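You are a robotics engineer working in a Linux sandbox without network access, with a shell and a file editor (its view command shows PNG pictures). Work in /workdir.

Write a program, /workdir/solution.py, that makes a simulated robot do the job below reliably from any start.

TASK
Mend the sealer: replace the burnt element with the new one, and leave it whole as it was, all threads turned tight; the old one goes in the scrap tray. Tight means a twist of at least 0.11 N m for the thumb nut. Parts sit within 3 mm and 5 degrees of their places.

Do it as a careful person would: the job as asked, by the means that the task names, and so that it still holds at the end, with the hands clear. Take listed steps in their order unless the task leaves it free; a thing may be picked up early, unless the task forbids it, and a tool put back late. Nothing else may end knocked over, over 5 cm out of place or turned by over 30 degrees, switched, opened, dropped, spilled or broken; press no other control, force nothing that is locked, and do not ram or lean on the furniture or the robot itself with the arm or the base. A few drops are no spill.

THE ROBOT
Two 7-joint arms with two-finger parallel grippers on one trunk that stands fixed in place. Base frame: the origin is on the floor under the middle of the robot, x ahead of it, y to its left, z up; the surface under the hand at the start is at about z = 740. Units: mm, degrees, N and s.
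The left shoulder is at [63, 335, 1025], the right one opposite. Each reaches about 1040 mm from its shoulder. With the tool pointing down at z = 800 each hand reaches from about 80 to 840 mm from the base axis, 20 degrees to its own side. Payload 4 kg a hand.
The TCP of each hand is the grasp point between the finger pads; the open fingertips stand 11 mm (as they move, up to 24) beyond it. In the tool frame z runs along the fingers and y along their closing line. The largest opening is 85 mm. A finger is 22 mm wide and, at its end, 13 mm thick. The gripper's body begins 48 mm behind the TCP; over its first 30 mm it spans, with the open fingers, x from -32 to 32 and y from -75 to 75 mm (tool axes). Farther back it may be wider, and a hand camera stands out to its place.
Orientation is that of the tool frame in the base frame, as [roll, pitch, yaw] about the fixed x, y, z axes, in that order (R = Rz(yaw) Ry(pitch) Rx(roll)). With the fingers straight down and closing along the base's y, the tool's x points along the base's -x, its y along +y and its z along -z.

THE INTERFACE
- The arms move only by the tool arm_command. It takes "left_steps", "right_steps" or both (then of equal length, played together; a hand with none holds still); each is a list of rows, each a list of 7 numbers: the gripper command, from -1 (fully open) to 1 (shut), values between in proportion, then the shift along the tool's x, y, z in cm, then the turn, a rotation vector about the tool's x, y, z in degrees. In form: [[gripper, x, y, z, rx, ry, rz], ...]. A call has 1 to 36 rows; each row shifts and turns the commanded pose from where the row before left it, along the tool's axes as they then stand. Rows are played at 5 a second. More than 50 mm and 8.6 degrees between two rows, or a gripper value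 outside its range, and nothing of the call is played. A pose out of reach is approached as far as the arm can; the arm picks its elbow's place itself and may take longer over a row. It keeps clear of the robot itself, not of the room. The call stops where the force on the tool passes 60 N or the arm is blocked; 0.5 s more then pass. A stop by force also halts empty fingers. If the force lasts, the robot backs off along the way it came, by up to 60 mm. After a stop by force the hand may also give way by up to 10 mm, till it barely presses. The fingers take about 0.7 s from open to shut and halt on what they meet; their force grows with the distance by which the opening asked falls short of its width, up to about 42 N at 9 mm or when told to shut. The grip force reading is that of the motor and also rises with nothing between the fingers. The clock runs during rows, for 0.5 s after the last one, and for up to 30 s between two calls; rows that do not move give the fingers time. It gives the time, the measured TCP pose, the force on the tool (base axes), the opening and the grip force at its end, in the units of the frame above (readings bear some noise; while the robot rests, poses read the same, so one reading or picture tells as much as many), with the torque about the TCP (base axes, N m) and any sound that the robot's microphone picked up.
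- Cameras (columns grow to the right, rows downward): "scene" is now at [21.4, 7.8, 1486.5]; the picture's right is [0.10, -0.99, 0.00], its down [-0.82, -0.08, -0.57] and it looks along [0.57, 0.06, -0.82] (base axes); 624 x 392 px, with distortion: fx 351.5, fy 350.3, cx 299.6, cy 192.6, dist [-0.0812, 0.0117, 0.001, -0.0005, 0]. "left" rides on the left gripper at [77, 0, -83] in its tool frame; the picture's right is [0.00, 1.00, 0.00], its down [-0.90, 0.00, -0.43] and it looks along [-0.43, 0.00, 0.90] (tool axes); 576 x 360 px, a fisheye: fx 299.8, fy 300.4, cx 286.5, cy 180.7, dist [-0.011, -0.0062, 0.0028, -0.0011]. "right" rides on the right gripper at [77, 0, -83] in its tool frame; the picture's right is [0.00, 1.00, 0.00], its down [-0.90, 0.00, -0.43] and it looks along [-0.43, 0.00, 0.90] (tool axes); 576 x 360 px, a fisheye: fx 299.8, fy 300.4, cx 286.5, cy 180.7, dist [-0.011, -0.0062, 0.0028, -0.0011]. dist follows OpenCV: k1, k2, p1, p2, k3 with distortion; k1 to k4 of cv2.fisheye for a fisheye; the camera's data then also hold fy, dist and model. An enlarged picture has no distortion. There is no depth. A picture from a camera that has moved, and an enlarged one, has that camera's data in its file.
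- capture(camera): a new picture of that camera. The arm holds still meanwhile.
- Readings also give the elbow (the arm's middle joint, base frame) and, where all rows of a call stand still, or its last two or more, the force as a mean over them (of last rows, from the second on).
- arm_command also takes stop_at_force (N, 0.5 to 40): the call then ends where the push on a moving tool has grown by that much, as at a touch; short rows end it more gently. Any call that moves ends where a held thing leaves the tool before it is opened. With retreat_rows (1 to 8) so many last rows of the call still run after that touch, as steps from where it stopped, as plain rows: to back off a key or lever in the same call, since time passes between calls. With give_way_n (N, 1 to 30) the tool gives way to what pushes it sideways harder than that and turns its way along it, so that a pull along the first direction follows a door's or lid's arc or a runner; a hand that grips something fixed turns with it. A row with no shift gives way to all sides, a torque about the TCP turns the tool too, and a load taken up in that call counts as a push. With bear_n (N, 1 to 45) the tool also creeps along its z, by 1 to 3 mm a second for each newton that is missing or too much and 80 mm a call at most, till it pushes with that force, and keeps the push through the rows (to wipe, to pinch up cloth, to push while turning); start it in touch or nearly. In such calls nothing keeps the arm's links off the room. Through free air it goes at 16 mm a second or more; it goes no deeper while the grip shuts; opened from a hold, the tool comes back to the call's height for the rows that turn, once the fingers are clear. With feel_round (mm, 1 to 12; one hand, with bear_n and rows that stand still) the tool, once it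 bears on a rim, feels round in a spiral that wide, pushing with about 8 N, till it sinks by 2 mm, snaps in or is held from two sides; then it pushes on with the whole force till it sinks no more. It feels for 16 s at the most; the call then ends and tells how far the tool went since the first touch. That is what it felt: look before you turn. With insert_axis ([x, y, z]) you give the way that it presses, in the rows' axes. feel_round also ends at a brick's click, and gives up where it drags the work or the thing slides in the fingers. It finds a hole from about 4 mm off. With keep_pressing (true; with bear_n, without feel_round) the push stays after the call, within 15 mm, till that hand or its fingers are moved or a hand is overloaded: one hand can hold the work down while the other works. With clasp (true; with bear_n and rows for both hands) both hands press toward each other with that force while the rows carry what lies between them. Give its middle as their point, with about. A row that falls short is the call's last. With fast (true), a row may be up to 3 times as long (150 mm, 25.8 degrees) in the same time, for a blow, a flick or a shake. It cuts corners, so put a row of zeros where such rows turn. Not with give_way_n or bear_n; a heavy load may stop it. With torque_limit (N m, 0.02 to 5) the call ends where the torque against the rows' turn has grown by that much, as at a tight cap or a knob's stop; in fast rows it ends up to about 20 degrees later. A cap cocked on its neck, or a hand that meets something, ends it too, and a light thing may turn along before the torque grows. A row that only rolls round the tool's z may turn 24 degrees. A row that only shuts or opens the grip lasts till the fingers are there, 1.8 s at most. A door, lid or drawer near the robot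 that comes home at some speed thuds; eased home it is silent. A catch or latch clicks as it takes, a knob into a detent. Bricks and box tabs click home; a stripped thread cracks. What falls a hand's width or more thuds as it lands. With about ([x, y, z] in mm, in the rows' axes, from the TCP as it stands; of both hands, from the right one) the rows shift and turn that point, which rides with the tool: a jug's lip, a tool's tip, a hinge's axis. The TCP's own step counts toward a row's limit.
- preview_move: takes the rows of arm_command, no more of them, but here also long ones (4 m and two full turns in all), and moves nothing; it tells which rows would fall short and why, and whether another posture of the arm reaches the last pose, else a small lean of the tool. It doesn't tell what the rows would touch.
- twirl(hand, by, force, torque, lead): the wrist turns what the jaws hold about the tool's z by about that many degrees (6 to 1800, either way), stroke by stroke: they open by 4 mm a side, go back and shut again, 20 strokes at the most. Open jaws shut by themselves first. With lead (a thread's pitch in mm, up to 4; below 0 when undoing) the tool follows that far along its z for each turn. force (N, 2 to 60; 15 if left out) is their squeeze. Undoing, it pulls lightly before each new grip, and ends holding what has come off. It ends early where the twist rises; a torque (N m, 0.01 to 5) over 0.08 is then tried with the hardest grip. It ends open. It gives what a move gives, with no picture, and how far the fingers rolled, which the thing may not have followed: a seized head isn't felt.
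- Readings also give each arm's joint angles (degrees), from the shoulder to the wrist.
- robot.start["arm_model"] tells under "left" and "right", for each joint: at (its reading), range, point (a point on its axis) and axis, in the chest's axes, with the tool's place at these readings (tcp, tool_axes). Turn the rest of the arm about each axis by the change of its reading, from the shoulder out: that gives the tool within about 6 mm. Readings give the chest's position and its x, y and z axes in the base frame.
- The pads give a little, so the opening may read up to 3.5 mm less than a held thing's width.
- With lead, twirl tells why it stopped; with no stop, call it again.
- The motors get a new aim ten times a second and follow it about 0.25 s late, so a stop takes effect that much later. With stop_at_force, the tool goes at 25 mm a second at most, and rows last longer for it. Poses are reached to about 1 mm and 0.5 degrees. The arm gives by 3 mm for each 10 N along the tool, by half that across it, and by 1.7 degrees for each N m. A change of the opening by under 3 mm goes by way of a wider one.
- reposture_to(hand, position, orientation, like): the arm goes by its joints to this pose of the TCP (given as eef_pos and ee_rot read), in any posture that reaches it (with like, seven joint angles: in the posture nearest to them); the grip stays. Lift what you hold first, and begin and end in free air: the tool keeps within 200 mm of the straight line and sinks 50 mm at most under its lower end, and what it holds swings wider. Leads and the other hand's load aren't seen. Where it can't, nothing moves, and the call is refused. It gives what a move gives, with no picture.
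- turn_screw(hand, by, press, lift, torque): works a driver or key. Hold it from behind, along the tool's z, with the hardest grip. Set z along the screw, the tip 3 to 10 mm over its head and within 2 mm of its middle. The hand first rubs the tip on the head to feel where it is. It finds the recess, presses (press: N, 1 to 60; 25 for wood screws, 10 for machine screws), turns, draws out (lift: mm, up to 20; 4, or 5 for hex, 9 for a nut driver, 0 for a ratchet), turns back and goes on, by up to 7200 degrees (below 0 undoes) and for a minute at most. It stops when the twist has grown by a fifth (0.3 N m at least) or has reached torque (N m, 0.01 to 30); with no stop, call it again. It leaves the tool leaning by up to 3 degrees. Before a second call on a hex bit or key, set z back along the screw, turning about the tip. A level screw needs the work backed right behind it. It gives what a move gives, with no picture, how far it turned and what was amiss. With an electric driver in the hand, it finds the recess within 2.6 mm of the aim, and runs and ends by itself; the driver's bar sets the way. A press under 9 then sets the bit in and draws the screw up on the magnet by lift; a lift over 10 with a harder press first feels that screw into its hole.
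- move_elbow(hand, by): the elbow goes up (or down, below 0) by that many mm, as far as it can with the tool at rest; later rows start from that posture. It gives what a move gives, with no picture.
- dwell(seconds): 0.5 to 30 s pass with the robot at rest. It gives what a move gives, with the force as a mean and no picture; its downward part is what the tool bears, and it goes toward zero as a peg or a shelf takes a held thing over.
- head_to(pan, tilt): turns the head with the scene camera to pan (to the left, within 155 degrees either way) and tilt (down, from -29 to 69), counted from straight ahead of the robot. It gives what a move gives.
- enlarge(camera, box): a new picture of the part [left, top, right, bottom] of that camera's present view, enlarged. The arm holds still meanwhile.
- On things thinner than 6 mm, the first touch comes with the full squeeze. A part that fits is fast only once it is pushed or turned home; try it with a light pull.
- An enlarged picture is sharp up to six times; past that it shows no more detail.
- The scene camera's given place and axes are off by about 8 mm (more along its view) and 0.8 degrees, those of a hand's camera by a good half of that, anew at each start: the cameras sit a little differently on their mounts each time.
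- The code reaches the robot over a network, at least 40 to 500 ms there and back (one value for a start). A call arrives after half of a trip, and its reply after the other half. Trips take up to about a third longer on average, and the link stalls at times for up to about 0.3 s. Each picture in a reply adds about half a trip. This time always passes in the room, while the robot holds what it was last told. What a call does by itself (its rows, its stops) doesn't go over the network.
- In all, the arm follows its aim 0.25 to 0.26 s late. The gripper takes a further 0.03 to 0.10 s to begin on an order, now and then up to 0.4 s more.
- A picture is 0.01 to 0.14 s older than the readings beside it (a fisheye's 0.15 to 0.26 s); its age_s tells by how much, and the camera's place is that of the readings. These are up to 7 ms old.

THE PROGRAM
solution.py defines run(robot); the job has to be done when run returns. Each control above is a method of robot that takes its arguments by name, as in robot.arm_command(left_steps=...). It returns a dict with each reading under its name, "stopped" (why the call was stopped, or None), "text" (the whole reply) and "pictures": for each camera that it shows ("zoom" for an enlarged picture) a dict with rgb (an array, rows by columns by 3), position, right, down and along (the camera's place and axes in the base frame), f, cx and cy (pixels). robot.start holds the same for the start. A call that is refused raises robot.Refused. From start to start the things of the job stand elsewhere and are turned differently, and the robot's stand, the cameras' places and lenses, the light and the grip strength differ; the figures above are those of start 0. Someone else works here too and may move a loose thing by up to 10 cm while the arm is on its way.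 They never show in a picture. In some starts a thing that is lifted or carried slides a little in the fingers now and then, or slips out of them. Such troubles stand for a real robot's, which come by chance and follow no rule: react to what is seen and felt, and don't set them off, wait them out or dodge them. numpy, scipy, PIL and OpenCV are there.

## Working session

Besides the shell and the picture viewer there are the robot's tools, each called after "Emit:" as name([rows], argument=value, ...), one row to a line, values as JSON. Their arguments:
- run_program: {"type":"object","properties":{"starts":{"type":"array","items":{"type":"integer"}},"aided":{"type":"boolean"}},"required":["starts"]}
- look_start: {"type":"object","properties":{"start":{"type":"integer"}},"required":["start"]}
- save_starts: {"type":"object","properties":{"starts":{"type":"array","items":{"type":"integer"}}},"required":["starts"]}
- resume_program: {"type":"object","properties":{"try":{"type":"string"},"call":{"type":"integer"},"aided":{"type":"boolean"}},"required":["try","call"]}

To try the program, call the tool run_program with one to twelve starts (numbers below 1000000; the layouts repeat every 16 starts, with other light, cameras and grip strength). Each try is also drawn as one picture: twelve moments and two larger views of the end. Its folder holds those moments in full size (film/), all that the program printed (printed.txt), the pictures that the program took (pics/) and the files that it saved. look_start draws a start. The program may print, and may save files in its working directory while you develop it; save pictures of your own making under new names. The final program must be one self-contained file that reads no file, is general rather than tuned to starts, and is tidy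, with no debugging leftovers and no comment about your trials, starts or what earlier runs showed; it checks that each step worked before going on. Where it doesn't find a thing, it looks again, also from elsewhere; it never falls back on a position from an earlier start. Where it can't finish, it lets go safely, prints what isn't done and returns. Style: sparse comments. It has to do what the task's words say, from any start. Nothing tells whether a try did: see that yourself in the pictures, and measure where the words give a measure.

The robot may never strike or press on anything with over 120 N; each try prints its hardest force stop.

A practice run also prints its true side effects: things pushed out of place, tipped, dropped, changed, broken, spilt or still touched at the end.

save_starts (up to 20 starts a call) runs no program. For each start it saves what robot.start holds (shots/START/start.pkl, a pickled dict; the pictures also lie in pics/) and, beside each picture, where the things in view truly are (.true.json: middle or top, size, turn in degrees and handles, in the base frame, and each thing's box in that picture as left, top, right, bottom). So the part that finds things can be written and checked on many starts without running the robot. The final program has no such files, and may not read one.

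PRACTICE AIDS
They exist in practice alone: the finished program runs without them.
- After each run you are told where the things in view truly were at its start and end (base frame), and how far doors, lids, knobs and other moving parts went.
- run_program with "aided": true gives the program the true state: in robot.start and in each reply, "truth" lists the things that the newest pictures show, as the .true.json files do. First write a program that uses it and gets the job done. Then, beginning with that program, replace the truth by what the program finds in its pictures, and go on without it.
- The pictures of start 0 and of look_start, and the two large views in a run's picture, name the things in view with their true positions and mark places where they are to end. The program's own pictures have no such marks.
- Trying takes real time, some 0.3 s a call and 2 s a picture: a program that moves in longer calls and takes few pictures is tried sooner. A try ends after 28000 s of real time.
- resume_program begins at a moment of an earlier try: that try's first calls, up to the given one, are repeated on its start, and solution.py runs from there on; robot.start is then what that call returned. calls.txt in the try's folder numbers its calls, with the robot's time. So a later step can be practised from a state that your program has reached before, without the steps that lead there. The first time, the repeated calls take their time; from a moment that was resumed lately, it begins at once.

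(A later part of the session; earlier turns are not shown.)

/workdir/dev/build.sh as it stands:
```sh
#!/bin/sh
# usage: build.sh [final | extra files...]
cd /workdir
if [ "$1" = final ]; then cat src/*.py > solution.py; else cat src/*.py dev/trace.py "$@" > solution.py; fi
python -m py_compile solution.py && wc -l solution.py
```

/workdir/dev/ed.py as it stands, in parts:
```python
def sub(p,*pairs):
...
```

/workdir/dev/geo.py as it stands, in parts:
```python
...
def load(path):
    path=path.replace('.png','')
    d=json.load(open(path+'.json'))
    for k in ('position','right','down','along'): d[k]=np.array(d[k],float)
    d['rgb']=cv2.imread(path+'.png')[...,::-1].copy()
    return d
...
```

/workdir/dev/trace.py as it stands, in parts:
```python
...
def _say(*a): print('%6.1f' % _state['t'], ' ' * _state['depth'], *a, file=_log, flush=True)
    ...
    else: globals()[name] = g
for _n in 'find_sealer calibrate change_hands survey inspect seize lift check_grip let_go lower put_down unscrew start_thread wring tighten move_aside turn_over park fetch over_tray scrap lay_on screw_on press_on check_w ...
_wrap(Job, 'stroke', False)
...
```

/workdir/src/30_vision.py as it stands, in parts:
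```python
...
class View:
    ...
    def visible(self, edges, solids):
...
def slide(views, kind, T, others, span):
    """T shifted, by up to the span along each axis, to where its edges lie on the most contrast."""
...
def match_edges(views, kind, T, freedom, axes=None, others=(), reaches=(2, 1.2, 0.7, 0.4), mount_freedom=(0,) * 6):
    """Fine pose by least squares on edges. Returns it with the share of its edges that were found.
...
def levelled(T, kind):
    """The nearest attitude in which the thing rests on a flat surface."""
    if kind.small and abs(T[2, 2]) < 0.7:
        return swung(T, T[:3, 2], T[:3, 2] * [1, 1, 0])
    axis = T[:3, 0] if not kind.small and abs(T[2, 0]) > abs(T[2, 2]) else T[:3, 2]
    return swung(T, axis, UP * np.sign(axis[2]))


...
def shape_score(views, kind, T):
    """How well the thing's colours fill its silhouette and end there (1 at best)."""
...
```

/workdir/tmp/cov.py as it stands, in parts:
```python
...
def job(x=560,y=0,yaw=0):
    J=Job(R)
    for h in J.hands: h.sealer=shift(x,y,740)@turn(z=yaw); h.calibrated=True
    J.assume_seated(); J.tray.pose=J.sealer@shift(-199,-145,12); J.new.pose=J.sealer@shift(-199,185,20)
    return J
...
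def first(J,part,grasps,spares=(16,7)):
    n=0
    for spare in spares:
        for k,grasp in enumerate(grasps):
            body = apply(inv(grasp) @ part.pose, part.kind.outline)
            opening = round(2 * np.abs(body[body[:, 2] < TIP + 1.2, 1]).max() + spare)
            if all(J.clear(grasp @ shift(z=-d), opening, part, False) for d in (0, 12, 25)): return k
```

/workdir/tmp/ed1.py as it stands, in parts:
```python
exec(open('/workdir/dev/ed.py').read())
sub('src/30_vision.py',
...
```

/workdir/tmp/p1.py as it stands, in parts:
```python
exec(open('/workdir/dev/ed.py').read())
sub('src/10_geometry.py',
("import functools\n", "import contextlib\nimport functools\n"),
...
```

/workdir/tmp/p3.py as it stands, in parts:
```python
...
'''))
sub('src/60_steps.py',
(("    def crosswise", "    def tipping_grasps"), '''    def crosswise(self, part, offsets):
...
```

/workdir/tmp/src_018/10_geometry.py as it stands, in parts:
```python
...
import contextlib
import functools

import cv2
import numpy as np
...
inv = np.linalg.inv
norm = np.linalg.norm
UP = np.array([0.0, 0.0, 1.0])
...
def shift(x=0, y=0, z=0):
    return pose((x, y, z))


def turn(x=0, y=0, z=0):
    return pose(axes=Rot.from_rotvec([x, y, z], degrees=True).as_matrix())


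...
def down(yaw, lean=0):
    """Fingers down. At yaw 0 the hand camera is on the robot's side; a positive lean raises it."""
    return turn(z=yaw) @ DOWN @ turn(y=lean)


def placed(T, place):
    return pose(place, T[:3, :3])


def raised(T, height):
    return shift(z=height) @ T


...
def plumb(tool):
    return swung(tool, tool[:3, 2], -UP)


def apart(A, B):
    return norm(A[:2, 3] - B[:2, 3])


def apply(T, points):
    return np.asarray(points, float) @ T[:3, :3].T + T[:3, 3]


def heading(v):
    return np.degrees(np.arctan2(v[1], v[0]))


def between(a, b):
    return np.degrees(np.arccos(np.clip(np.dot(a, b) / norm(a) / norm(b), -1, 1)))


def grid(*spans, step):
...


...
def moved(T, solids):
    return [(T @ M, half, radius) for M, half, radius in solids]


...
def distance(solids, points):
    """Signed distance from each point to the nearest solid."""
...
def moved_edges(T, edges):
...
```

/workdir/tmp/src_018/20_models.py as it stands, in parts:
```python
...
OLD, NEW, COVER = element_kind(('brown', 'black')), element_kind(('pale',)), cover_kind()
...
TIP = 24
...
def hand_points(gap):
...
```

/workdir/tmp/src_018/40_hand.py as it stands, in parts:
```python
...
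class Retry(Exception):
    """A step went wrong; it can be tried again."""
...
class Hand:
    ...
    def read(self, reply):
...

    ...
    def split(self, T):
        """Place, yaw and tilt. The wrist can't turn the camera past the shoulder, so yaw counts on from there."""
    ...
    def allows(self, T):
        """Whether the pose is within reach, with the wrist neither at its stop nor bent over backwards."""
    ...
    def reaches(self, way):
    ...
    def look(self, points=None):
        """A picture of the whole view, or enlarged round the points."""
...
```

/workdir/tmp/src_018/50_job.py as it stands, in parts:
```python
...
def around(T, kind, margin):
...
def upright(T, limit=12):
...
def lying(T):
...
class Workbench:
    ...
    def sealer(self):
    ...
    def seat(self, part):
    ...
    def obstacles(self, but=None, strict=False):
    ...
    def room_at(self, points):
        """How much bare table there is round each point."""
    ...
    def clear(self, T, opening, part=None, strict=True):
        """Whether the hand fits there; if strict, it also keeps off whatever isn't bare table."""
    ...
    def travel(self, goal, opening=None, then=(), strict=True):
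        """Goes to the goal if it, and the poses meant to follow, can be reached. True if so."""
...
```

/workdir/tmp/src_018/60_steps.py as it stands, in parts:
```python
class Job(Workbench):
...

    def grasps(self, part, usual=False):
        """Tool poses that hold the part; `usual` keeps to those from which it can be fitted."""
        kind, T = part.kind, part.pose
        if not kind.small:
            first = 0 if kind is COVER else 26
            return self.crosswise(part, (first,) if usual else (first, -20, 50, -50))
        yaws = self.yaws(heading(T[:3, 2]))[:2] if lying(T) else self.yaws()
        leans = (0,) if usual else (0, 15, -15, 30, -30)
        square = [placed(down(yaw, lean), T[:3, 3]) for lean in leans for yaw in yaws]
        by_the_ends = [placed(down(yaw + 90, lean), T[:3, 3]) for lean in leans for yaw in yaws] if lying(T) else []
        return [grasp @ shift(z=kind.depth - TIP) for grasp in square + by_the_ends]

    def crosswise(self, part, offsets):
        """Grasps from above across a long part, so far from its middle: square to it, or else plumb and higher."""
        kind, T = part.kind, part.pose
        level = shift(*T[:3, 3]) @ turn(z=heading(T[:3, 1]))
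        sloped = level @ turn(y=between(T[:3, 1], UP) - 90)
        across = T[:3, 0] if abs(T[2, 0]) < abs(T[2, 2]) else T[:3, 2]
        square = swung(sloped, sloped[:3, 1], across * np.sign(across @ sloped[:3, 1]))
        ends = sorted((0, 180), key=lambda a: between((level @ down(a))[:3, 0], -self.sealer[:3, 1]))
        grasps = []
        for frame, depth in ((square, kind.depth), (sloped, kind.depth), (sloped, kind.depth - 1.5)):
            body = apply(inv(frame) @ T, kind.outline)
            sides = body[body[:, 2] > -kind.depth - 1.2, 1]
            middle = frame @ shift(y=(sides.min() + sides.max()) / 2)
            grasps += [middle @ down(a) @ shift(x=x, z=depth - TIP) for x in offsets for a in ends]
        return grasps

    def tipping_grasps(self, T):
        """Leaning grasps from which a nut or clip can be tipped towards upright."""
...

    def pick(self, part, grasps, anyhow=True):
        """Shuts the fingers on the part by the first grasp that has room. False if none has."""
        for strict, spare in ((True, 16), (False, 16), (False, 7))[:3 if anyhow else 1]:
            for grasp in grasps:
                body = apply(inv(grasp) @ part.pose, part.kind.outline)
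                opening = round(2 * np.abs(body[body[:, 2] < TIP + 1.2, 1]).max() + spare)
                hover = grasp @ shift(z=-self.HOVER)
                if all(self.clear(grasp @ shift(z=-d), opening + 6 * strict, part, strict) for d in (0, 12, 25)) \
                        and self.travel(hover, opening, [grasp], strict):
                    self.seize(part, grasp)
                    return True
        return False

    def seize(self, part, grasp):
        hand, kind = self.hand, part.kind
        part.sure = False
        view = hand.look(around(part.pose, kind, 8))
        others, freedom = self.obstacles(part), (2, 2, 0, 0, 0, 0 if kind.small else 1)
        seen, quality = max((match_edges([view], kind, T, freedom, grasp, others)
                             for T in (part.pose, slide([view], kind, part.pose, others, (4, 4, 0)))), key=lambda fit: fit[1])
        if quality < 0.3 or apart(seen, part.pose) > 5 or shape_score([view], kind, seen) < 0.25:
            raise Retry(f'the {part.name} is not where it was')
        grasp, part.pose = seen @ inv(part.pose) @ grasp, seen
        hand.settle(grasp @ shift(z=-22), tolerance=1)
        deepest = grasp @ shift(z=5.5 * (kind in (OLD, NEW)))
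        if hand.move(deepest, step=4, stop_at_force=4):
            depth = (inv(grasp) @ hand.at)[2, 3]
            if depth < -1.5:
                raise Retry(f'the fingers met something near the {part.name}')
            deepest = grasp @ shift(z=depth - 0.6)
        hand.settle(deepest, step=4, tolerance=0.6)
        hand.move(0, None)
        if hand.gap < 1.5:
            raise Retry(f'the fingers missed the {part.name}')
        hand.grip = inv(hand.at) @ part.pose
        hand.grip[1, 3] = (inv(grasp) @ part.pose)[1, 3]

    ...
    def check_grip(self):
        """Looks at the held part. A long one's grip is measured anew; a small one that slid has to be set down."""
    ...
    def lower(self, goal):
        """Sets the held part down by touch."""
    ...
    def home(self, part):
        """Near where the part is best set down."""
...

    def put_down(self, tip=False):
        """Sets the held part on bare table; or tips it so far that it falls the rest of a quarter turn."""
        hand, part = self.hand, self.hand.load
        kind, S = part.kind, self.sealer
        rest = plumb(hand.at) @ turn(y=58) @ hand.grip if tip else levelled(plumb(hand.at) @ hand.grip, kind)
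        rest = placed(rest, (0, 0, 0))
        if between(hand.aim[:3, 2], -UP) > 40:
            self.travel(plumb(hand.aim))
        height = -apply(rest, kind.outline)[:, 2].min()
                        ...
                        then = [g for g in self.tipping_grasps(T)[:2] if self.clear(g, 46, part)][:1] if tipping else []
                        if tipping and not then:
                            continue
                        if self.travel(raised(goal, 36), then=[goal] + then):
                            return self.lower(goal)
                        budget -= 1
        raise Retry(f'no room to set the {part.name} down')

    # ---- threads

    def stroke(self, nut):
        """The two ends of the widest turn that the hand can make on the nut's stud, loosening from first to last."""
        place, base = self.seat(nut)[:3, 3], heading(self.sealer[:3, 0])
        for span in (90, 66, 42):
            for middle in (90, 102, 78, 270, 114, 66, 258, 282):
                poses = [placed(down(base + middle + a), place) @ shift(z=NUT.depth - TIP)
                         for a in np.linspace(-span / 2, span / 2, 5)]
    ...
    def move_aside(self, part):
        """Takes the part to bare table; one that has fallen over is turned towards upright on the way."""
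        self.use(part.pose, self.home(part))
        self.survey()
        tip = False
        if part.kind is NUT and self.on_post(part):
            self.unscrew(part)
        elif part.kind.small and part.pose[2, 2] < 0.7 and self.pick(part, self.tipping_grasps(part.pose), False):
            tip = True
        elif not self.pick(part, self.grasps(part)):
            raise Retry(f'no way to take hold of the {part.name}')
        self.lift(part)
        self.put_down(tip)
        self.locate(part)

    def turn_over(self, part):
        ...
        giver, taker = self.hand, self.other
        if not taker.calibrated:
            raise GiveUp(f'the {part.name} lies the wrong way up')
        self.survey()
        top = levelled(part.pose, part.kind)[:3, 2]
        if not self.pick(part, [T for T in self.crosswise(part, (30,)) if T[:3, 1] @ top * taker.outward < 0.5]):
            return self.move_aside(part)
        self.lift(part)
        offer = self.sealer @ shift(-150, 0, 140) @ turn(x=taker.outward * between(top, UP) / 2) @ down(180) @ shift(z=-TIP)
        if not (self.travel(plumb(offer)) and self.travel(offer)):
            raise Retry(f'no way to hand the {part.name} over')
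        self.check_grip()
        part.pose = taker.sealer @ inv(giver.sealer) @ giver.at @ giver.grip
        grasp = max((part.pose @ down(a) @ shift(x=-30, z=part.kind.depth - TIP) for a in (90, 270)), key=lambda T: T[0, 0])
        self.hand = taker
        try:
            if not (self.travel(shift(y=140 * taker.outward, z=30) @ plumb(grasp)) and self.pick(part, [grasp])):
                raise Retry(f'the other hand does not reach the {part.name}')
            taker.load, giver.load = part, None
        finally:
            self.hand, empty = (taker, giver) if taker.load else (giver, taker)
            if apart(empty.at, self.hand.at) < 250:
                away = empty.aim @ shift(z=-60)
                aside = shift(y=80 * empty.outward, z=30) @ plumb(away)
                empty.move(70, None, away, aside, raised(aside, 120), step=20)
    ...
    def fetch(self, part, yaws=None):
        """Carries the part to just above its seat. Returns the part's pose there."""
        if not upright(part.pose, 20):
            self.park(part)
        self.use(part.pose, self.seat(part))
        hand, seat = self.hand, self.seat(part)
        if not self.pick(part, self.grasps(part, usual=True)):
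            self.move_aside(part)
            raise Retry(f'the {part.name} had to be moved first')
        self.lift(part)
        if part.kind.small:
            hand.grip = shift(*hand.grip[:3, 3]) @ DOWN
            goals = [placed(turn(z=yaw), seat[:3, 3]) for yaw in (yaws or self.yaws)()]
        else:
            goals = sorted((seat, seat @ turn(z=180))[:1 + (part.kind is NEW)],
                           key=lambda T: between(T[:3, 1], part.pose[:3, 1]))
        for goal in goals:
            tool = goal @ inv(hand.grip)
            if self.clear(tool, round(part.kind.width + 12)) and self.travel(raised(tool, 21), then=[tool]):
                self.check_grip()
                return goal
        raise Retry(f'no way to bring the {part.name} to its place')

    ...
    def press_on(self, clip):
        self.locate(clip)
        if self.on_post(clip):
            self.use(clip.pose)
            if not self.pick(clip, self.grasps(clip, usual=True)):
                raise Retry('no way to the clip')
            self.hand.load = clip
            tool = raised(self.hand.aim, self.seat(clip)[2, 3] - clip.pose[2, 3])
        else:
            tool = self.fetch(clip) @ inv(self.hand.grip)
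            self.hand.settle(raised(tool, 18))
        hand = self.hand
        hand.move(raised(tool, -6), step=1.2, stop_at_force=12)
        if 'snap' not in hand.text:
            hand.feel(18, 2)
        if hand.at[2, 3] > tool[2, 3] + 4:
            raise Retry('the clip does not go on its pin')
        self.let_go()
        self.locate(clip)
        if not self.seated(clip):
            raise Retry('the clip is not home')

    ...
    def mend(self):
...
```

```bash
cd /workdir && cat > tmp/ed2.py <<'E'
exec(open('/workdir/dev/ed.py').read())
sub('src/10_geometry.py', ("import functools\n", "import functools\nimport itertools\n"))
sub('src/60_steps.py',
(("    def grasps(self, part, usual=False):", "    def crosswise("), '''    def grasps(self, part):
        """Tool poses that hold the part so that it can be fitted."""
        kind, T = part.kind, part.pose
        if not kind.small:
            return self.crosswise(part, (0 if kind is COVER else 26,))
        yaws = self.yaws(heading(T[:3, 2]))[:2] if lying(T) else self.yaws()
        return [placed(down(yaw), T[:3, 3]) @ shift(z=kind.depth - TIP) for yaw in yaws]

    def cramped_grasps(self, part):
        """For a part in a tight spot: grasps that are shallow, off centre or leaning; roomy and plain ones first."""
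        kind, T = part.kind, part.pose
        if kind.small:
            askew = np.arange(0, 360, 22.5)
            plain = [placed(down(heading(T[:3, 2]) + a), T[:3, 3]) @ shift(z=1.5 - TIP) for a in askew]
            oddness = 1.5 * lying(T) * np.abs(np.sin(np.radians(2 * askew))) + 0.5 * lying(T) * (askew % 180 > 0)
        else:
            plain = self.crosswise(part, np.linspace(-1, 1, 9) * (kind.outline[:, 1].max() - 10))
            oddness = np.array([apart(grasp, T) / 60 for grasp in plain])
        changes = np.array(list(itertools.product((0, 1, -1), repeat=3)))
        grasps = np.array([grasp @ shift(z=TIP) @ turn(12 * roll, 15 * lean) @ shift(6 * along, 0, -TIP)
                           for roll, lean, along in changes for grasp in plain])
        oddness = np.add.outer(np.abs(changes) @ [1.2, 0.7, 1], oddness).ravel()
        points = hand_points(round(kind.width + 10))[::5] @ grasps[:, :3, :3].transpose(0, 2, 1) + grasps[:, None, :3, 3]
        room = distance(self.obstacles(part)[1:], points).min(1)
        order = np.argsort(oddness - np.minimum(room, 4) + self.attempt / 3 * np.random.rand(len(room)))
        return grasps[order[room[order] > -2]]

'''),
(("    def pick(self", "    def seize("), '''    def pick(self, part, grasps, ways=((True, 16), (False, 16), (False, 7))):
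        """Shuts the fingers on the part by the first grasp that has room. False if none has."""
        for strict, spare in ways:
            for grasp in grasps:
                body = apply(inv(grasp) @ part.pose, part.kind.outline)
                opening = round(2 * np.abs(body[body[:, 2] < TIP + 1.2, 1]).max(initial=0) + spare)
                hover = grasp @ shift(z=-self.HOVER)
                if all(self.clear(grasp @ shift(z=-d), opening + 6 * strict, part, strict) for d in (0, 12, 25)) \\
                        and self.travel(hover, opening, [grasp], strict):
                    self.seize(part, grasp)
                    return True
        return False

    def take(self, part):
        if not (self.pick(part, self.grasps(part)) or self.pick(part, self.cramped_grasps(part), [(False, 8)])):
            raise Retry(f'no way to take hold of the {part.name}')

    def confirm(self, part, axes):
        """The part's pose by a last look before the fingers go down, unless something stands in the way."""
        kind, others = part.kind, self.obstacles(part)
        view = self.hand.look(around(part.pose, kind, 8))
        edges, own = moved_edges(part.pose, kind.edges), moved(part.pose, kind.solids)
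        if len(view.visible(edges, own + others)) < 0.6 * len(view.visible(edges, own)):
            return part.pose
        span, freedom = (4, (2, 2, 0, 0, 0, 0)) if kind.small else (6, (2, 2, 0, 0, 0, 1))
        starts = part.pose, slide([view], kind, part.pose, others, (span, span, 0))
        seen, quality = max((match_edges([view], kind, T, freedom, axes, others) for T in starts), key=lambda fit: fit[1])
        if quality < 0.3 or apart(seen, part.pose) > 1.3 * span or shape_score([view], kind, seen) < 0.25:
            raise Retry(f'the {part.name} is not where it was')
        return seen

'''),
(("        view = hand.look(around(part.pose, kind, 8))\n        others, freedom", "        grasp, part.pose = seen"), "        seen = self.confirm(part, grasp)\n"),
("self.tipping_grasps(part.pose), False):", "self.tipping_grasps(part.pose), [(True, 16)]):"),
("""        elif not self.pick(part, self.grasps(part)):
            raise Retry(f'no way to take hold of the {part.name}')
""", """        else:
            self.take(part)
"""),
("""        if not self.pick(part, self.grasps(part)):
            raise Retry(f'no way to take hold of the {part.name}')
""", """        self.take(part)
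"""),
("self.grasps(part, usual=True)", "self.grasps(part)"),
("self.grasps(clip, usual=True)", "self.grasps(clip)"),
(("        offer = self.sealer @ shift(-150, 0, 140)", "        self.hand = taker"), '''
        def taking(T):
            grasp = max((T @ down(a) @ shift(x=-30, z=part.kind.depth - TIP) for a in (90, 270)), key=lambda T: T[0, 0])
            return shift(y=140 * taker.outward, z=30) @ plumb(grasp), grasp

        held = turn(x=taker.outward * between(top, UP) / 2) @ down(180) @ shift(z=-TIP)
        for lean, y in itertools.product((0, 15, -15), (0, -60, 60)):
            offer = self.sealer @ shift(-125, y, 140) @ turn(y=lean) @ held
            way = taking(offer @ giver.grip)
            if giver.allows(offer) and taker.allows(way[1]) and taker.reaches(way) \\
                    and self.travel(plumb(offer)) and self.travel(offer):
                break
        else:
            raise Retry(f'no way to hand the {part.name} over')
        self.check_grip()
        part.pose = taker.sealer @ inv(giver.sealer) @ giver.at @ giver.grip
        beside, grasp = taking(part.pose)
'''),
("self.travel(shift(y=140 * taker.outward, z=30) @ plumb(grasp)) and", "self.travel(beside) and"),
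)
E
cat dev/ed.py; python tmp/ed2.py && grep -n "def seize" -A8 src/60_steps.py
```

```text
def sub(p,*pairs):
    p='/workdir/'+p; s=open(p).read()
    for a,b in pairs:
        if isinstance(a,tuple):
            i=s.index(a[0]); j=s.index(a[1],i) if a[1] else len(s); s=s[:i]+b+s[j:]
        else:
            assert s.count(a)==1,(p,a,s.count(a)); s=s.replace(a,b)
    open(p,'w').write(s)
92:    def seize(self, part, grasp):
93-        hand, kind = self.hand, part.kind
94-        part.sure = False
95-        seen = self.confirm(part, grasp)
96-        grasp, part.pose = seen @ inv(part.pose) @ grasp, seen
97-        hand.settle(grasp @ shift(z=-22), tolerance=1)
98-        deepest = grasp @ shift(z=5.5 * (kind in (OLD, NEW)))
99-        if hand.move(deepest, step=4, stop_at_force=4):
100-            depth = (inv(grasp) @ hand.at)[2, 3]
```

```bash
cd /workdir && cat > tmp/ed3.py <<'E'
exec(open('/workdir/dev/ed.py').read())
sub('src/60_steps.py',
(("    def put_down(self", "    # ---- threads"), '''    def places(self, rest, need, again):
        """Tool poses that set the load on bare table in this attitude, and if it is to be tipped again, a grasp for that."""
        hand, part = self.hand, self.hand.load
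        kind, S = part.kind, self.sealer
        rest = placed(rest, (0, 0, 0))
        height = -apply(rest, kind.outline)[:, 2].min()
        spots = apply(S, grid((-330, 20), (-400, 400), (height, height), step=10))
        spots = spots[(norm(spots[:, :2] - hand.shoulder, axis=1) < 660) & (self.room_at(spots) > need)]
        spots = spots[np.argsort(norm(spots - (self.home(part) @ shift(y=25 * self.attempt))[:3, 3], axis=1))]
        if kind.small:
            now = heading((rest @ inv(hand.grip))[:3, 1]) - 90
            turns = [yaw - now for yaw in self.yaws()[:4]]
        else:
            turns = sorted((heading(S[:3, a]) - heading(rest[:3, 1]) + b for a in (1, 0) for b in (0, 180)),
                           key=lambda a: abs((a + 180) % 360 - 180))
        things = self.obstacles(strict=True)[1:]
        for T in (shift(*spot) @ turn(z=a) @ rest for spot in spots for a in turns):
            goal, body = T @ inv(hand.grip), apply(T, kind.outline)
            if (self.room_at(body) > need - 16).all() and distance(things, body).min() > need - 16 \\
                    and self.clear(raised(goal, 7), round(hand.gap + 20), part):
                then = [grasp for grasp in self.tipping_grasps(T)[:2 * again] if self.clear(grasp, 46, part)]
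                if then or not again:
                    yield goal, *then[:1]

    def put_down(self, tip=False):
        """Sets the held part on bare table; or tips it so far that it falls the rest of a quarter turn."""
        hand, part = self.hand, self.hand.load
        if between(hand.aim[:3, 2], -UP) > 40:
            self.travel(plumb(hand.aim))
        held = plumb(hand.at) @ turn(y=58 * tip) @ hand.grip
        level = levelled(held, part.kind)
        rest = held if tip or between(held[:3, 2], level[:3, 2]) > (33 if part.kind.small else 20) else level
        for need in (34, 24):
            for way in itertools.islice(self.places(rest, need, part.kind.small and not tip and not upright(level)), 12):
                if self.travel(raised(way[0], 36), then=way):
                    return self.lower(way[0])
        raise Retry(f'no room to set the {part.name} down')

'''))
E
python tmp/ed3.py && cat > tmp/cov3.py <<'E'
from cov import *
J=job()
for c in J.clips: c.pose=J.sealer@shift(-108,c.seat[1,3],9)
J.cover.pose=J.sealer@shift(-50,-265,7.5)
part=J.nuts[1]; res=pickle.load(open('cases.pkl','rb'))
t0=time.time()
for zone,T,a in res[:45]:
    part.pose=T; J.hand=J.hands[int(T[1,3]>0)]
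    if first(J,part,J.grasps(part)) is not None: continue
    G=J.cramped_grasps(part); k=first(J,part,G,(8,))
    g=None if k is None else inv(J.sealer)@G[k]
    print(zone,np.round((inv(J.sealer)@T)[:3,3]),round(T[2,2]),len(G),k,k is not None and (round(between(g[:3,2],-UP)),round(distance(J.obstacles(part)[1:],apply(G[k],hand_points(27))).min(),1)))
print(time.time()-t0)
J.nuts[0].pose=J.sealer@shift(-108,-104,7.5);J.nuts[1].pose=J.sealer@shift(-108,104,7.5)
for part,T in ((J.old,shift(-13,-17,60)),(J.old,shift(-13,0,60)),(J.old,shift(13,0,60)),(J.old,shift(-76,0,2)),(J.old,shift(-33,0,60)),(J.cover,shift(-100,161,7.5)@turn(z=180)@turn(y=180))):
    keep=part.pose; part.pose=J.sealer@T; G=J.cramped_grasps(part); k=first(J,part,G,(8,))
    print(part.name,T[:3,3],len(G),k,k is not None and ((inv(J.sealer)@G[k])[:3,3].round(),round(between(G[k][:3,2],-UP))))
    part.pose=keep
E
cd tmp && python cov3.py
```

```text
0 [-93. 126.   9.] 0 124 0 (15, np.float64(2.5))
2 [ 42. -52.   9.] 0 55 0 (15, np.float64(4.4))
0 [-97.  71.   8.] 1 78 2 (15, np.float64(2.4))
1 [17. 64. 67.] 0 284 0 (19, np.float64(0.8))
2 [  37. -103.    8.] -1 37 0 (15, np.float64(6.4))
0 [ -84. -124.    9.] 0 62 0 (15, np.float64(2.7))
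2 [37. 72.  9.] 0 27 0 (15, np.float64(6.7))
0 [-87.  86.   9.] 0 67 0 (15, np.float64(3.6))
2 [43. 47.  9.] 0 57 0 (15, np.float64(11.8))
0 [-103.   92.    9.] 0 249 1 (12, np.float64(2.4))
1 [-20. -86.  67.] 0 186 0 (0, np.float64(1.6))
2 [31. 39.  8.] 1 13 0 (15, np.float64(5.9))
0 [-86. 104.   8.] 1 50 0 (15, np.float64(7.4))
1 [-34.  75.  67.] 0 363 1 (12, np.float64(1.1))
2 [ 40. -10.   8.] 1 45 0 (15, np.float64(9.0))
0 [-82. -12.   8.] 1 29 0 (15, np.float64(3.7))
0 [-87.  -1.   9.] 0 64 0 (15, np.float64(4.8))
2 [39. 56.  9.] 0 37 0 (15, np.float64(3.2))
0 [-100.  -80.    9.] 0 153 3 (12, np.float64(1.3))
2 [ 45. -56.   9.] 0 77 0 (0, np.float64(2.1))
2 [ 38. -28.   9.] 0 31 1 (15, np.float64(2.1))
0 [-82. -56.   9.] 0 28 3 (15, np.float64(1.5))
2 [32. 51.  9.] 0 15 0 (15, np.float64(5.8))
0 [-105.    5.    9.] 0 267 0 (15, np.float64(0.4))
1 [-30. -87.  67.] 0 322 0 (0, np.float64(3.7))
2 [ 44. 127.   8.] -1 36 1 (15, np.float64(9.8))
0 [ -82. -103.    9.] 0 33 0 (15, np.float64(6.1))
2 [  39. -126.    8.] 1 70 0 (15, np.float64(8.1))
0 [ -87. -130.    8.] 1 103 1 (15, np.float64(8.8))
1 [-35. 130.  67.] 0 123 0 (15, np.float64(6.2))
2 [ 34. 105.   8.] -1 14 0 (15, np.float64(5.2))
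0 [-107. -103.    9.] 0 300 5 (12, np.float64(7.1))
2 [40. 56.  9.] 0 38 0 (15, np.float64(3.3))
23.15700387954712
burnt element [-13. -17.  60.] 78 1 (array([ -13., -126.,   84.]), 0)
burnt element [-13.   0.  60.] 49 None False
burnt element [13.  0. 60.] 55 None False
burnt element [-76.   0.   2.] 0 None False
burnt element [-33.   0.  60.] 712 0 (array([-33.,   0.,  84.]), 0)
cover [-100.   161.     7.5] 776 0 (array([-112.,  212.,   29.]), 0)
```

```bash
cd /workdir && sed -i 's/inspect seize lift/inspect take seize lift/' dev/trace.py && cat > dev/inj.py <<'E'
_slip = dict(p=0, left=0, rng=np.random.default_rng(0), kinds=None)
_pl = Hand.play
def _play(self, rows, how):
    s = _slip
    if self.load and 'bear_n' not in how and len(rows) < 28 and s['left'] and (s['kinds'] is None or self.load.kind in s['kinds']) and s['rng'].random() < s['p'] * len(rows):
        s['left'] -= 1
        k = s['rng'].integers(0, len(rows)); g = 1 - 2 * (self.gap + 8) / 85
        rows = rows[:k] + [[g] + r[1:] for r in rows[k:k + 2]] + [[g] + [0] * 6] * 2 + [[g] + [0, 0, -1.2, 0, 0, 0]] * 2 + [[1] + [0] * 6] * 3
        _say('INJECT'); print('inject', self.load.name.split()[-1])
        try: return _pl(self, rows, {})
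        finally: self.aim = self.at
    return _pl(self, rows, how)
Hand.play = _play
def slips(job, p, n, kinds=None):
    _slip.update(p=p, left=n, rng=np.random.default_rng(int(abs(job.hands[0].at[:3, 3].sum() * 10 + job.hands[0].force.sum() * 1000))), kinds=kinds)
E
cat > dev/sc2.py <<'E'
def MAIN(job):
    slips(job, 0.005, 3)
    job.mend()
E
dev/build.sh dev/inj.py dev/sc2.py
```

```text
1722 solution.py
```

Emit:
run_program(starts=[16,17,18,19,20,21,22,23,24,25,26,27], aided=true)

```text
start 16: the program ran to its end; ended at 1644 s after 680 calls; force stops 0; side effects: none; picture: runs/019_start16/film.png
truly, at the start (base frame, mm): new element middle [385.0, 175.0, 756.0], turned -90.0 degrees; element cover middle [572.0, -10.0, 805.0], turned -90.0 degrees; thumb nut middle [584.0, 94.0, 818.0], turned -90.0 degrees; cover clip middle [559.0, 40.0, 810.0], turned -90.0 degrees; thumb nut middle [584.0, -114.0, 818.0], turned -90.0 degrees; cover clip middle [559.0, -60.0, 810.0], turned -90.0 degrees; burnt element middle [584.0, -10.0, 808.0], turned -90.0 degrees; scrap tray top [385.0, -155.0, 744.0], turned -90.0 degrees; scrap tray middle [385.0, -155.0, 752.0], turned -90.0 degrees
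truly, at the end (base frame, mm): new element middle [584.0, -10.0, 808.0], turned -90.0 degrees; element cover middle [573.0, -11.0, 805.0], turned -90.0 degrees; thumb nut middle [584.0, 94.0, 818.0], turned 79.0 degrees; cover clip middle [559.0, 40.0, 810.0], turned -90.0 degrees; thumb nut middle [584.0, -114.0, 818.0], turned 119.0 degrees; cover clip middle [559.0, -60.0, 810.0], turned 90.0 degrees; burnt element middle [384.0, -156.0, 746.0], turned -89.0 degrees; scrap tray top [385.0, -155.0, 744.0], turned -90.0 degrees; hardboard flange middle [425.0, 490.0, 761.0], turned -90.0 degrees
inject cover
257 put_down the cover slipped out
inject cover
1388 fetch the cover slipped out
1495 seize the cover clip is not where it was
The sealer is mended.

start 17: the program ran to its end; ended at 1904 s after 901 calls; force stops 0; side effects: scrap tray was pushed out of place; scrap tray was dropped, not set down; picture: runs/019_start17/film.png
truly, at the start (base frame, mm): new element middle [285.0, 125.0, 756.0], turned -90.0 degrees; element cover middle [472.0, -60.0, 805.0], turned -90.0 degrees; thumb nut middle [484.0, 44.0, 818.0], turned -90.0 degrees; cover clip middle [459.0, -10.0, 810.0], turned -90.0 degrees; thumb nut middle [484.0, -164.0, 818.0], turned -90.0 degrees; cover clip middle [459.0, -110.0, 810.0], turned -90.0 degrees; burnt element middle [484.0, -60.0, 808.0], turned -90.0 degrees; scrap tray top [285.0, -205.0, 744.0], turned -90.0 degrees; leaflet middle [674.0, -72.0, 873.0], turned -99.0 degrees; scrap tray middle [285.0, -205.0, 752.0], turned -90.0 degrees
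truly, at the end (base frame, mm): new element middle [484.0, -59.0, 808.0], turned -90.0 degrees; element cover middle [337.0, 19.0, 747.0], turned -148.0 degrees; thumb nut middle [484.0, 44.0, 818.0], turned 123.0 degrees; cover clip middle [375.0, -9.0, 749.0], turned -90.0 degrees; thumb nut middle [484.0, -164.0, 818.0], turned 73.0 degrees; cover clip middle [373.0, -110.0, 749.0], turned -90.0 degrees; burnt element middle [261.0, 46.0, 761.0], turned -24.0 degrees; scrap tray top [274.0, 42.0, 760.0], turned 158.0 degrees; hardboard flange middle [325.0, 440.0, 761.0], turned -90.0 degrees; chopstick bundle middle [374.0, -458.0, 752.0], turned -89.0 degrees; chopstick bundle middle [383.0, -514.0, 752.0], turned -91.0 degrees; chopstick bundle middle [374.0, -574.0, 752.0], turned -90.0 degrees; chopstick bundle middle [385.0, -628.0, 752.0], turned -91.0 degrees
749 fetch no way to bring the thumb nut to its place
1034 fetch no way to bring the thumb nut to its place
inject cover
1291 fetch the cover slipped out
1364 turn_over the cover slipped out
1447 lay_on the cover was not found
1543 lay_on the cover was not found
1615 lay_on the cover was not found
1689 lay_on the cover was not found
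1792 lay_on the cover was not found
1888 lay_on the cover was not found
Stopped: the cover was not found. Not done: put on the cover; press on a clip; press on a clip; check the sealer.

start 18: the program ran to its end; ended at 1748 s after 763 calls; force stops 0; side effects: none; picture: runs/019_start18/film.png
truly, at the start (base frame, mm): new element middle [285.0, 125.0, 756.0], turned -90.0 degrees; element cover middle [472.0, -60.0, 805.0], turned -90.0 degrees; thumb nut middle [484.0, 44.0, 818.0], turned -90.0 degrees; cover clip middle [459.0, -10.0, 810.0], turned -90.0 degrees; thumb nut middle [484.0, -164.0, 818.0], turned -90.0 degrees; cover clip middle [459.0, -110.0, 810.0], turned -90.0 degrees; burnt element middle [484.0, -60.0, 808.0], turned -90.0 degrees; scrap tray top [285.0, -205.0, 744.0], turned -90.0 degrees
truly, at the end (base frame, mm): new element middle [484.0, -60.0, 808.0], turned -90.0 degrees; element cover middle [472.0, -61.0, 805.0], turned -90.0 degrees; thumb nut middle [484.0, 44.0, 818.0], turned -61.0 degrees; cover clip middle [459.0, -10.0, 810.0], turned -90.0 degrees; thumb nut middle [484.0, -164.0, 818.0], turned 74.0 degrees; cover clip middle [459.0, -110.0, 810.0], turned -67.0 degrees; burnt element middle [284.0, -206.0, 746.0], turned 90.0 degrees; scrap tray top [285.0, -205.0, 744.0], turned -90.0 degrees; hardboard flange middle [325.0, 440.0, 761.0], turned -90.0 degrees; chopstick bundle middle [374.0, -458.0, 752.0], turned -89.0 degrees; chopstick bundle middle [383.0, -514.0, 752.0], turned -91.0 degrees; chopstick bundle middle [374.0, -574.0, 752.0], turned -90.0 degrees; chopstick bundle middle [385.0, -628.0, 752.0], turned -91.0 degrees
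inject element
789 lay_on the new element slipped out
inject nut
871 start_thread the thumb nut slipped out
inject cover
1398 fetch the cover slipped out
1499 fetch the cover had to be moved first
1582 seize the cover clip is not where it was
The sealer is mended.

start 19: the program ran to its end; ended at 846 s after 358 calls; force stops 0; side effects: none; picture: runs/019_start19/film.png
truly, at the start (base frame, mm): new element middle [435.0, 225.0, 756.0], turned -90.0 degrees; element cover middle [622.0, 40.0, 805.0], turned -90.0 degrees; thumb nut middle [634.0, 144.0, 818.0], turned -90.0 degrees; cover clip middle [609.0, 90.0, 810.0], turned -90.0 degrees; thumb nut middle [634.0, -64.0, 818.0], turned -90.0 degrees; cover clip middle [609.0, -10.0, 810.0], turned -90.0 degrees; burnt element middle [634.0, 40.0, 808.0], turned -90.0 degrees; scrap tray top [435.0, -105.0, 744.0], turned -90.0 degrees; scrap tray middle [435.0, -105.0, 752.0], turned -90.0 degrees
truly, at the end (base frame, mm): new element middle [435.0, 225.0, 756.0], turned -90.0 degrees; element cover middle [571.0, -220.0, 747.0], turned -91.0 degrees; thumb nut middle [523.0, 139.0, 747.0], turned -114.0 degrees; cover clip middle [484.0, 89.0, 749.0], turned -118.0 degrees; thumb nut middle [524.0, -71.0, 747.0], turned -35.0 degrees; cover clip middle [523.0, -10.0, 749.0], turned -90.0 degrees; burnt element middle [538.0, 7.0, 742.0], turned -87.0 degrees; scrap tray top [435.0, -105.0, 744.0], turned -90.0 degrees
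inject element
615 over_tray the burnt element slipped out
648 take no way to take hold of the burnt element
673 take no way to take hold of the burnt element
714 take no way to take hold of the burnt element
734 take no way to take hold of the burnt element
767 take no way to take hold of the burnt element
797 take no way to take hold of the burnt element
832 take no way to take hold of the burnt element
Stopped: no way to take hold of the burnt element. Not done: put the burnt element in the tray; lay in the new element; tighten a nut; tighten a nut; put on the cover; press on a clip; press on a clip; check the sealer.

start 20: the program ran to its end; ended at 1076 s after 397 calls; force stops 0; side effects: strip burnt was dropped, not set down; picture: runs/019_start20/film.png
truly, at the start (base frame, mm): new element middle [435.0, 75.0, 756.0], turned -90.0 degrees; element cover middle [622.0, -110.0, 805.0], turned -90.0 degrees; thumb nut middle [634.0, -6.0, 818.0], turned -90.0 degrees; cover clip middle [609.0, -60.0, 810.0], turned -90.0 degrees; thumb nut middle [634.0, -214.0, 818.0], turned -90.0 degrees; cover clip middle [609.0, -160.0, 810.0], turned -90.0 degrees; burnt element middle [634.0, -110.0, 808.0], turned -90.0 degrees; scrap tray top [435.0, -255.0, 744.0], turned -90.0 degrees
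truly, at the end (base frame, mm): new element middle [435.0, 75.0, 756.0], turned -90.0 degrees; element cover middle [561.0, -362.0, 747.0], turned -90.0 degrees; thumb nut middle [524.0, 1.0, 747.0], turned 22.0 degrees; cover clip middle [524.0, -60.0, 749.0], turned -90.0 degrees; thumb nut middle [523.0, -220.0, 747.0], turned -36.0 degrees; cover clip middle [524.0, -160.0, 749.0], turned -90.0 degrees; burnt element middle [490.0, -245.0, 742.0], turned -90.0 degrees; scrap tray top [435.0, -255.0, 744.0], turned -90.0 degrees
inject clip
151 lower the cover clip slipped out
237 lift the cover slipped out
inject element
773 over_tray the burnt element slipped out
869 take no way to take hold of the burnt element
899 take no way to take hold of the burnt element
934 take no way to take hold of the burnt element
961 take no way to take hold of the burnt element
1001 take no way to take hold of the burnt element
1024 take no way to take hold of the burnt element
1058 take no way to take hold of the burnt element
Stopped: no way to take hold of the burnt element. Not done: put the burnt element in the tray; lay in the new element; tighten a nut; tighten a nut; put on the cover; press on a clip; press on a clip; check the sealer.

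start 21: the program ran to its end; ended at 1415 s after 651 calls; force stops 0; side effects: none; picture: runs/019_start21/film.png
truly, at the start (base frame, mm): new element middle [435.0, 225.0, 756.0], turned -90.0 degrees; element cover middle [622.0, 40.0, 805.0], turned -90.0 degrees; thumb nut middle [634.0, 144.0, 818.0], turned -90.0 degrees; cover clip middle [609.0, 90.0, 810.0], turned -90.0 degrees; thumb nut middle [634.0, -64.0, 818.0], turned -90.0 degrees; cover clip middle [609.0, -10.0, 810.0], turned -90.0 degrees; burnt element middle [634.0, 40.0, 808.0], turned -90.0 degrees; scrap tray top [435.0, -105.0, 744.0], turned -90.0 degrees; scrap tray middle [435.0, -105.0, 752.0], turned -90.0 degrees
truly, at the end (base frame, mm): new element middle [635.0, 39.0, 808.0], turned -90.0 degrees; element cover middle [622.0, 40.0, 805.0], turned -90.0 degrees; thumb nut middle [634.0, 144.0, 818.0], turned 114.0 degrees; cover clip middle [609.0, 90.0, 810.0], turned -90.0 degrees; thumb nut middle [634.0, -64.0, 818.0], turned -40.0 degrees; cover clip middle [609.0, -10.0, 810.0], turned 168.0 degrees; burnt element middle [434.0, -106.0, 746.0], turned -90.0 degrees; scrap tray top [435.0, -106.0, 744.0], turned -90.0 degrees
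inject clip
165 put_down the cover clip slipped out
inject clip
211 put_down the cover clip slipped out
1018 seize the thumb nut is not where it was
The sealer is mended.

start 22: the program ran to its end; ended at 1140 s after 533 calls; force stops 0; side effects: none; picture: runs/019_start22/film.png
truly, at the start (base frame, mm): new element middle [335.0, 225.0, 756.0], turned -90.0 degrees; element cover middle [522.0, 40.0, 805.0], turned -90.0 degrees; thumb nut middle [534.0, 144.0, 818.0], turned -90.0 degrees; cover clip middle [509.0, 90.0, 810.0], turned -90.0 degrees; thumb nut middle [534.0, -64.0, 818.0], turned -90.0 degrees; cover clip middle [509.0, -10.0, 810.0], turned -90.0 degrees; burnt element middle [534.0, 40.0, 808.0], turned -90.0 degrees; scrap tray top [335.0, -105.0, 744.0], turned -90.0 degrees; scrap tray middle [335.0, -105.0, 752.0], turned -90.0 degrees
truly, at the end (base frame, mm): new element middle [534.0, 39.0, 808.0], turned -90.0 degrees; element cover middle [466.0, -212.0, 747.0], turned -90.0 degrees; thumb nut middle [432.0, 250.0, 749.0], turned 180.0 degrees; cover clip middle [423.0, 89.0, 749.0], turned -90.0 degrees; thumb nut middle [426.0, -71.0, 747.0], turned 23.0 degrees; cover clip middle [423.0, -11.0, 749.0], turned -90.0 degrees; burnt element middle [335.0, -105.0, 746.0], turned -89.0 degrees; scrap tray top [335.0, -105.0, 744.0], turned -90.0 degrees; hardboard flange middle [375.0, 540.0, 761.0], turned -90.0 degrees; clear pack middle [385.0, -700.0, 818.0], turned -90.0 degrees; chopstick bundle middle [424.0, -474.0, 752.0], turned -90.0 degrees; chopstick bundle middle [435.0, -528.0, 752.0], turned -91.0 degrees
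inject nut
731 fetch the thumb nut slipped out
836 put_down no room to set the thumb nut down
931 put_down no room to set the thumb nut down
1042 put_down no room to set the thumb nut down
1097 survey no way to a view of the table
1107 survey no way to a view of the table
1116 survey no way to a view of the table
1122 survey no way to a view of the table
Stopped: no way to a view of the table. Not done: tighten a nut; tighten a nut; put on the cover; press on a clip; press on a clip; check the sealer.

start 23: the program ran to its end; ended at 1555 s after 771 calls; force stops 0; side effects: none; picture: runs/019_start23/film.png
truly, at the start (base frame, mm): new element middle [435.0, 125.0, 756.0], turned -90.0 degrees; element cover middle [622.0, -60.0, 805.0], turned -90.0 degrees; thumb nut middle [634.0, 44.0, 818.0], turned -90.0 degrees; cover clip middle [609.0, -10.0, 810.0], turned -90.0 degrees; thumb nut middle [634.0, -164.0, 818.0], turned -90.0 degrees; cover clip middle [609.0, -110.0, 810.0], turned -90.0 degrees; burnt element middle [634.0, -60.0, 808.0], turned -90.0 degrees; scrap tray top [435.0, -205.0, 744.0], turned -90.0 degrees; scrap tray middle [435.0, -205.0, 752.0], turned -90.0 degrees
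truly, at the end (base frame, mm): new element middle [633.0, -61.0, 808.0], turned -90.0 degrees; element cover middle [622.0, -61.0, 805.0], turned -90.0 degrees; thumb nut middle [634.0, 44.0, 818.0], turned 36.0 degrees; cover clip middle [609.0, -10.0, 810.0], turned 90.0 degrees; thumb nut middle [634.0, -164.0, 818.0], turned 107.0 degrees; cover clip middle [609.0, -110.0, 810.0], turned -91.0 degrees; burnt element middle [437.0, -207.0, 746.0], turned -90.0 degrees; scrap tray top [435.0, -205.0, 744.0], turned -90.0 degrees
inject cover
1370 lay_on the cover slipped out
inject clip
1462 lift the cover clip slipped out
The sealer is mended.

start 24: the program ran to its end; ended at 1402 s after 691 calls; force stops 0; side effects: none; picture: runs/019_start24/film.png
truly, at the start (base frame, mm): new element middle [335.0, 125.0, 756.0], turned -90.0 degrees; element cover middle [522.0, -60.0, 805.0], turned -90.0 degrees; thumb nut middle [534.0, 44.0, 818.0], turned -90.0 degrees; cover clip middle [509.0, -10.0, 810.0], turned -90.0 degrees; thumb nut middle [534.0, -164.0, 818.0], turned -90.0 degrees; cover clip middle [509.0, -110.0, 810.0], turned -90.0 degrees; burnt element middle [534.0, -60.0, 808.0], turned -90.0 degrees; scrap tray top [335.0, -205.0, 744.0], turned -90.0 degrees; scrap tray middle [335.0, -205.0, 752.0], turned -90.0 degrees; leaflet middle [687.0, -113.0, 873.0], turned -87.0 degrees
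truly, at the end (base frame, mm): new element middle [535.0, -60.0, 808.0], turned -90.0 degrees; element cover middle [523.0, -60.0, 805.0], turned -90.0 degrees; thumb nut middle [534.0, 44.0, 818.0], turned 114.0 degrees; cover clip middle [509.0, -10.0, 810.0], turned -90.0 degrees; thumb nut middle [534.0, -164.0, 818.0], turned 35.0 degrees; cover clip middle [509.0, -110.0, 810.0], turned -90.0 degrees; burnt element middle [335.0, -207.0, 746.0], turned -90.0 degrees; scrap tray top [335.0, -206.0, 744.0], turned -90.0 degrees; hardboard flange middle [375.0, 440.0, 761.0], turned -90.0 degrees; chopstick bundle middle [424.0, -458.0, 752.0], turned -89.0 degrees
inject clip
141 lower the cover clip slipped out
inject nut
791 fetch the thumb nut slipped out
inject cover
1284 lay_on the cover slipped out
The sealer is mended.

start 25: the program ran to its end; ended at 1592 s after 717 calls; force stops 0; side effects: none; picture: runs/019_start25/film.png
truly, at the start (base frame, mm): new element middle [285.0, 125.0, 756.0], turned -90.0 degrees; element cover middle [472.0, -60.0, 805.0], turned -90.0 degrees; thumb nut middle [484.0, 44.0, 818.0], turned -90.0 degrees; cover clip middle [459.0, -10.0, 810.0], turned -90.0 degrees; thumb nut middle [484.0, -164.0, 818.0], turned -90.0 degrees; cover clip middle [459.0, -110.0, 810.0], turned -90.0 degrees; burnt element middle [484.0, -60.0, 808.0], turned -90.0 degrees; scrap tray top [285.0, -205.0, 744.0], turned -90.0 degrees; leaflet middle [706.0, -47.0, 873.0], turned -95.0 degrees
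truly, at the end (base frame, mm): new element middle [485.0, -60.0, 808.0], turned -90.0 degrees; element cover middle [473.0, -60.0, 805.0], turned -90.0 degrees; thumb nut middle [484.0, 44.0, 818.0], turned -145.0 degrees; cover clip middle [459.0, -10.0, 810.0], turned -90.0 degrees; thumb nut middle [484.0, -164.0, 818.0], turned -52.0 degrees; cover clip middle [459.0, -110.0, 810.0], turned -90.0 degrees; burnt element middle [284.0, -206.0, 746.0], turned 90.0 degrees; scrap tray top [285.0, -205.0, 744.0], turned -90.0 degrees; hardboard flange middle [325.0, 440.0, 761.0], turned -90.0 degrees; chopstick bundle middle [374.0, -458.0, 752.0], turned -89.0 degrees; chopstick bundle middle [383.0, -514.0, 752.0], turned -91.0 degrees; chopstick bundle middle [374.0, -574.0, 752.0], turned -90.0 degrees; chopstick bundle middle [385.0, -628.0, 752.0], turned -91.0 degrees
inject nut
686 lower the thumb nut slipped out
inject element
759 lift the burnt element slipped out
1369 seize the cover is not where it was
The sealer is mended.

start 26: the program ran to its end; ended at 1500 s after 656 calls; force stops 0; side effects: scrap tray tipped; scrap tray was pushed out of place; picture: runs/019_start26/film.png
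truly, at the start (base frame, mm): new element middle [335.0, 175.0, 756.0], turned -90.0 degrees; element cover middle [522.0, -10.0, 805.0], turned -90.0 degrees; thumb nut middle [534.0, 94.0, 818.0], turned -90.0 degrees; cover clip middle [509.0, 40.0, 810.0], turned -90.0 degrees; thumb nut middle [534.0, -114.0, 818.0], turned -90.0 degrees; cover clip middle [509.0, -60.0, 810.0], turned -90.0 degrees; burnt element middle [534.0, -10.0, 808.0], turned -90.0 degrees; scrap tray top [335.0, -155.0, 744.0], turned -90.0 degrees; scrap tray middle [335.0, -155.0, 752.0], turned -90.0 degrees; chopstick bundle middle [424.0, -408.0, 752.0], turned -89.0 degrees; leaflet middle [719.0, -61.0, 873.0], turned -82.0 degrees
truly, at the end (base frame, mm): new element middle [335.0, 175.0, 756.0], turned -90.0 degrees; element cover middle [473.0, -270.0, 747.0], turned -90.0 degrees; thumb nut middle [424.0, 91.0, 747.0], turned -117.0 degrees; cover clip middle [423.0, 41.0, 749.0], turned -90.0 degrees; thumb nut middle [426.0, -111.0, 747.0], turned 48.0 degrees; cover clip middle [437.0, -58.0, 749.0], turned -122.0 degrees; burnt element middle [278.0, -255.0, 742.0], turned -92.0 degrees; hardboard flange middle [375.0, 490.0, 761.0], turned -90.0 degrees; chopstick bundle middle [424.0, -524.0, 752.0], turned -90.0 degrees; chopstick bundle middle [433.0, -464.0, 752.0], turned -91.0 degrees
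inject clip
135 put_down the cover clip slipped out
673 over_tray the burnt element slipped out
821 scrap the scrap tray was not found
932 scrap the scrap tray was not found
1041 scrap the scrap tray was not found
1150 scrap the scrap tray was not found
1261 scrap the scrap tray was not found
1377 scrap the scrap tray was not found
1485 scrap the scrap tray was not found
Stopped: the scrap tray was not found. Not done: put the burnt element in the tray; lay in the new element; tighten a nut; tighten a nut; put on the cover; press on a clip; press on a clip; check the sealer.

start 27: the program ran to its end; ended at 867 s after 472 calls; force stops 0; side effects: none; picture: runs/019_start27/film.png
truly, at the start (base frame, mm): new element middle [385.0, 125.0, 756.0], turned -90.0 degrees; element cover middle [572.0, -60.0, 805.0], turned -90.0 degrees; thumb nut middle [584.0, 44.0, 818.0], turned -90.0 degrees; cover clip middle [559.0, -10.0, 810.0], turned -90.0 degrees; thumb nut middle [584.0, -164.0, 818.0], turned -90.0 degrees; cover clip middle [559.0, -110.0, 810.0], turned -90.0 degrees; burnt element middle [584.0, -60.0, 808.0], turned -90.0 degrees; scrap tray top [385.0, -205.0, 744.0], turned -90.0 degrees; scrap tray middle [385.0, -205.0, 752.0], turned -90.0 degrees; chopstick bundle middle [474.0, -458.0, 752.0], turned -89.0 degrees
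truly, at the end (base frame, mm): new element middle [385.0, 125.0, 756.0], turned -90.0 degrees; element cover middle [523.0, -320.0, 747.0], turned -90.0 degrees; thumb nut middle [470.0, 21.0, 749.0], turned 24.0 degrees; cover clip middle [472.0, -11.0, 749.0], turned -90.0 degrees; thumb nut middle [477.0, -159.0, 747.0], turned -22.0 degrees; cover clip middle [473.0, -110.0, 749.0], turned -90.0 degrees; burnt element middle [584.0, -60.0, 808.0], turned -90.0 degrees; scrap tray top [385.0, -205.0, 744.0], turned -90.0 degrees; leaflet middle [844.0, -15.0, 873.0], turned -95.0 degrees; scrap tray middle [385.0, -205.0, 752.0], turned -90.0 degrees; chopstick bundle middle [474.0, -458.0, 752.0], turned -89.0 degrees; hardboard flange middle [425.0, 440.0, 761.0], turned -90.0 degrees
inject nut
619 lower the thumb nut slipped out
740 change_hands no way to a view of the table
747 survey no way to a view of the table
763 survey no way to a view of the table
779 survey no way to a view of the table
796 survey no way to a view of the table
816 survey no way to a view of the table
831 survey no way to a view of the table
Stopped: no way to a view of the table. Not done: take off a nut; put the burnt element in the tray; lay in the new element; tighten a nut; tighten a nut; put on the cover; press on a clip; press on a clip; check the sealer.
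The hand could not be drawn back: no way to a view of the table
```

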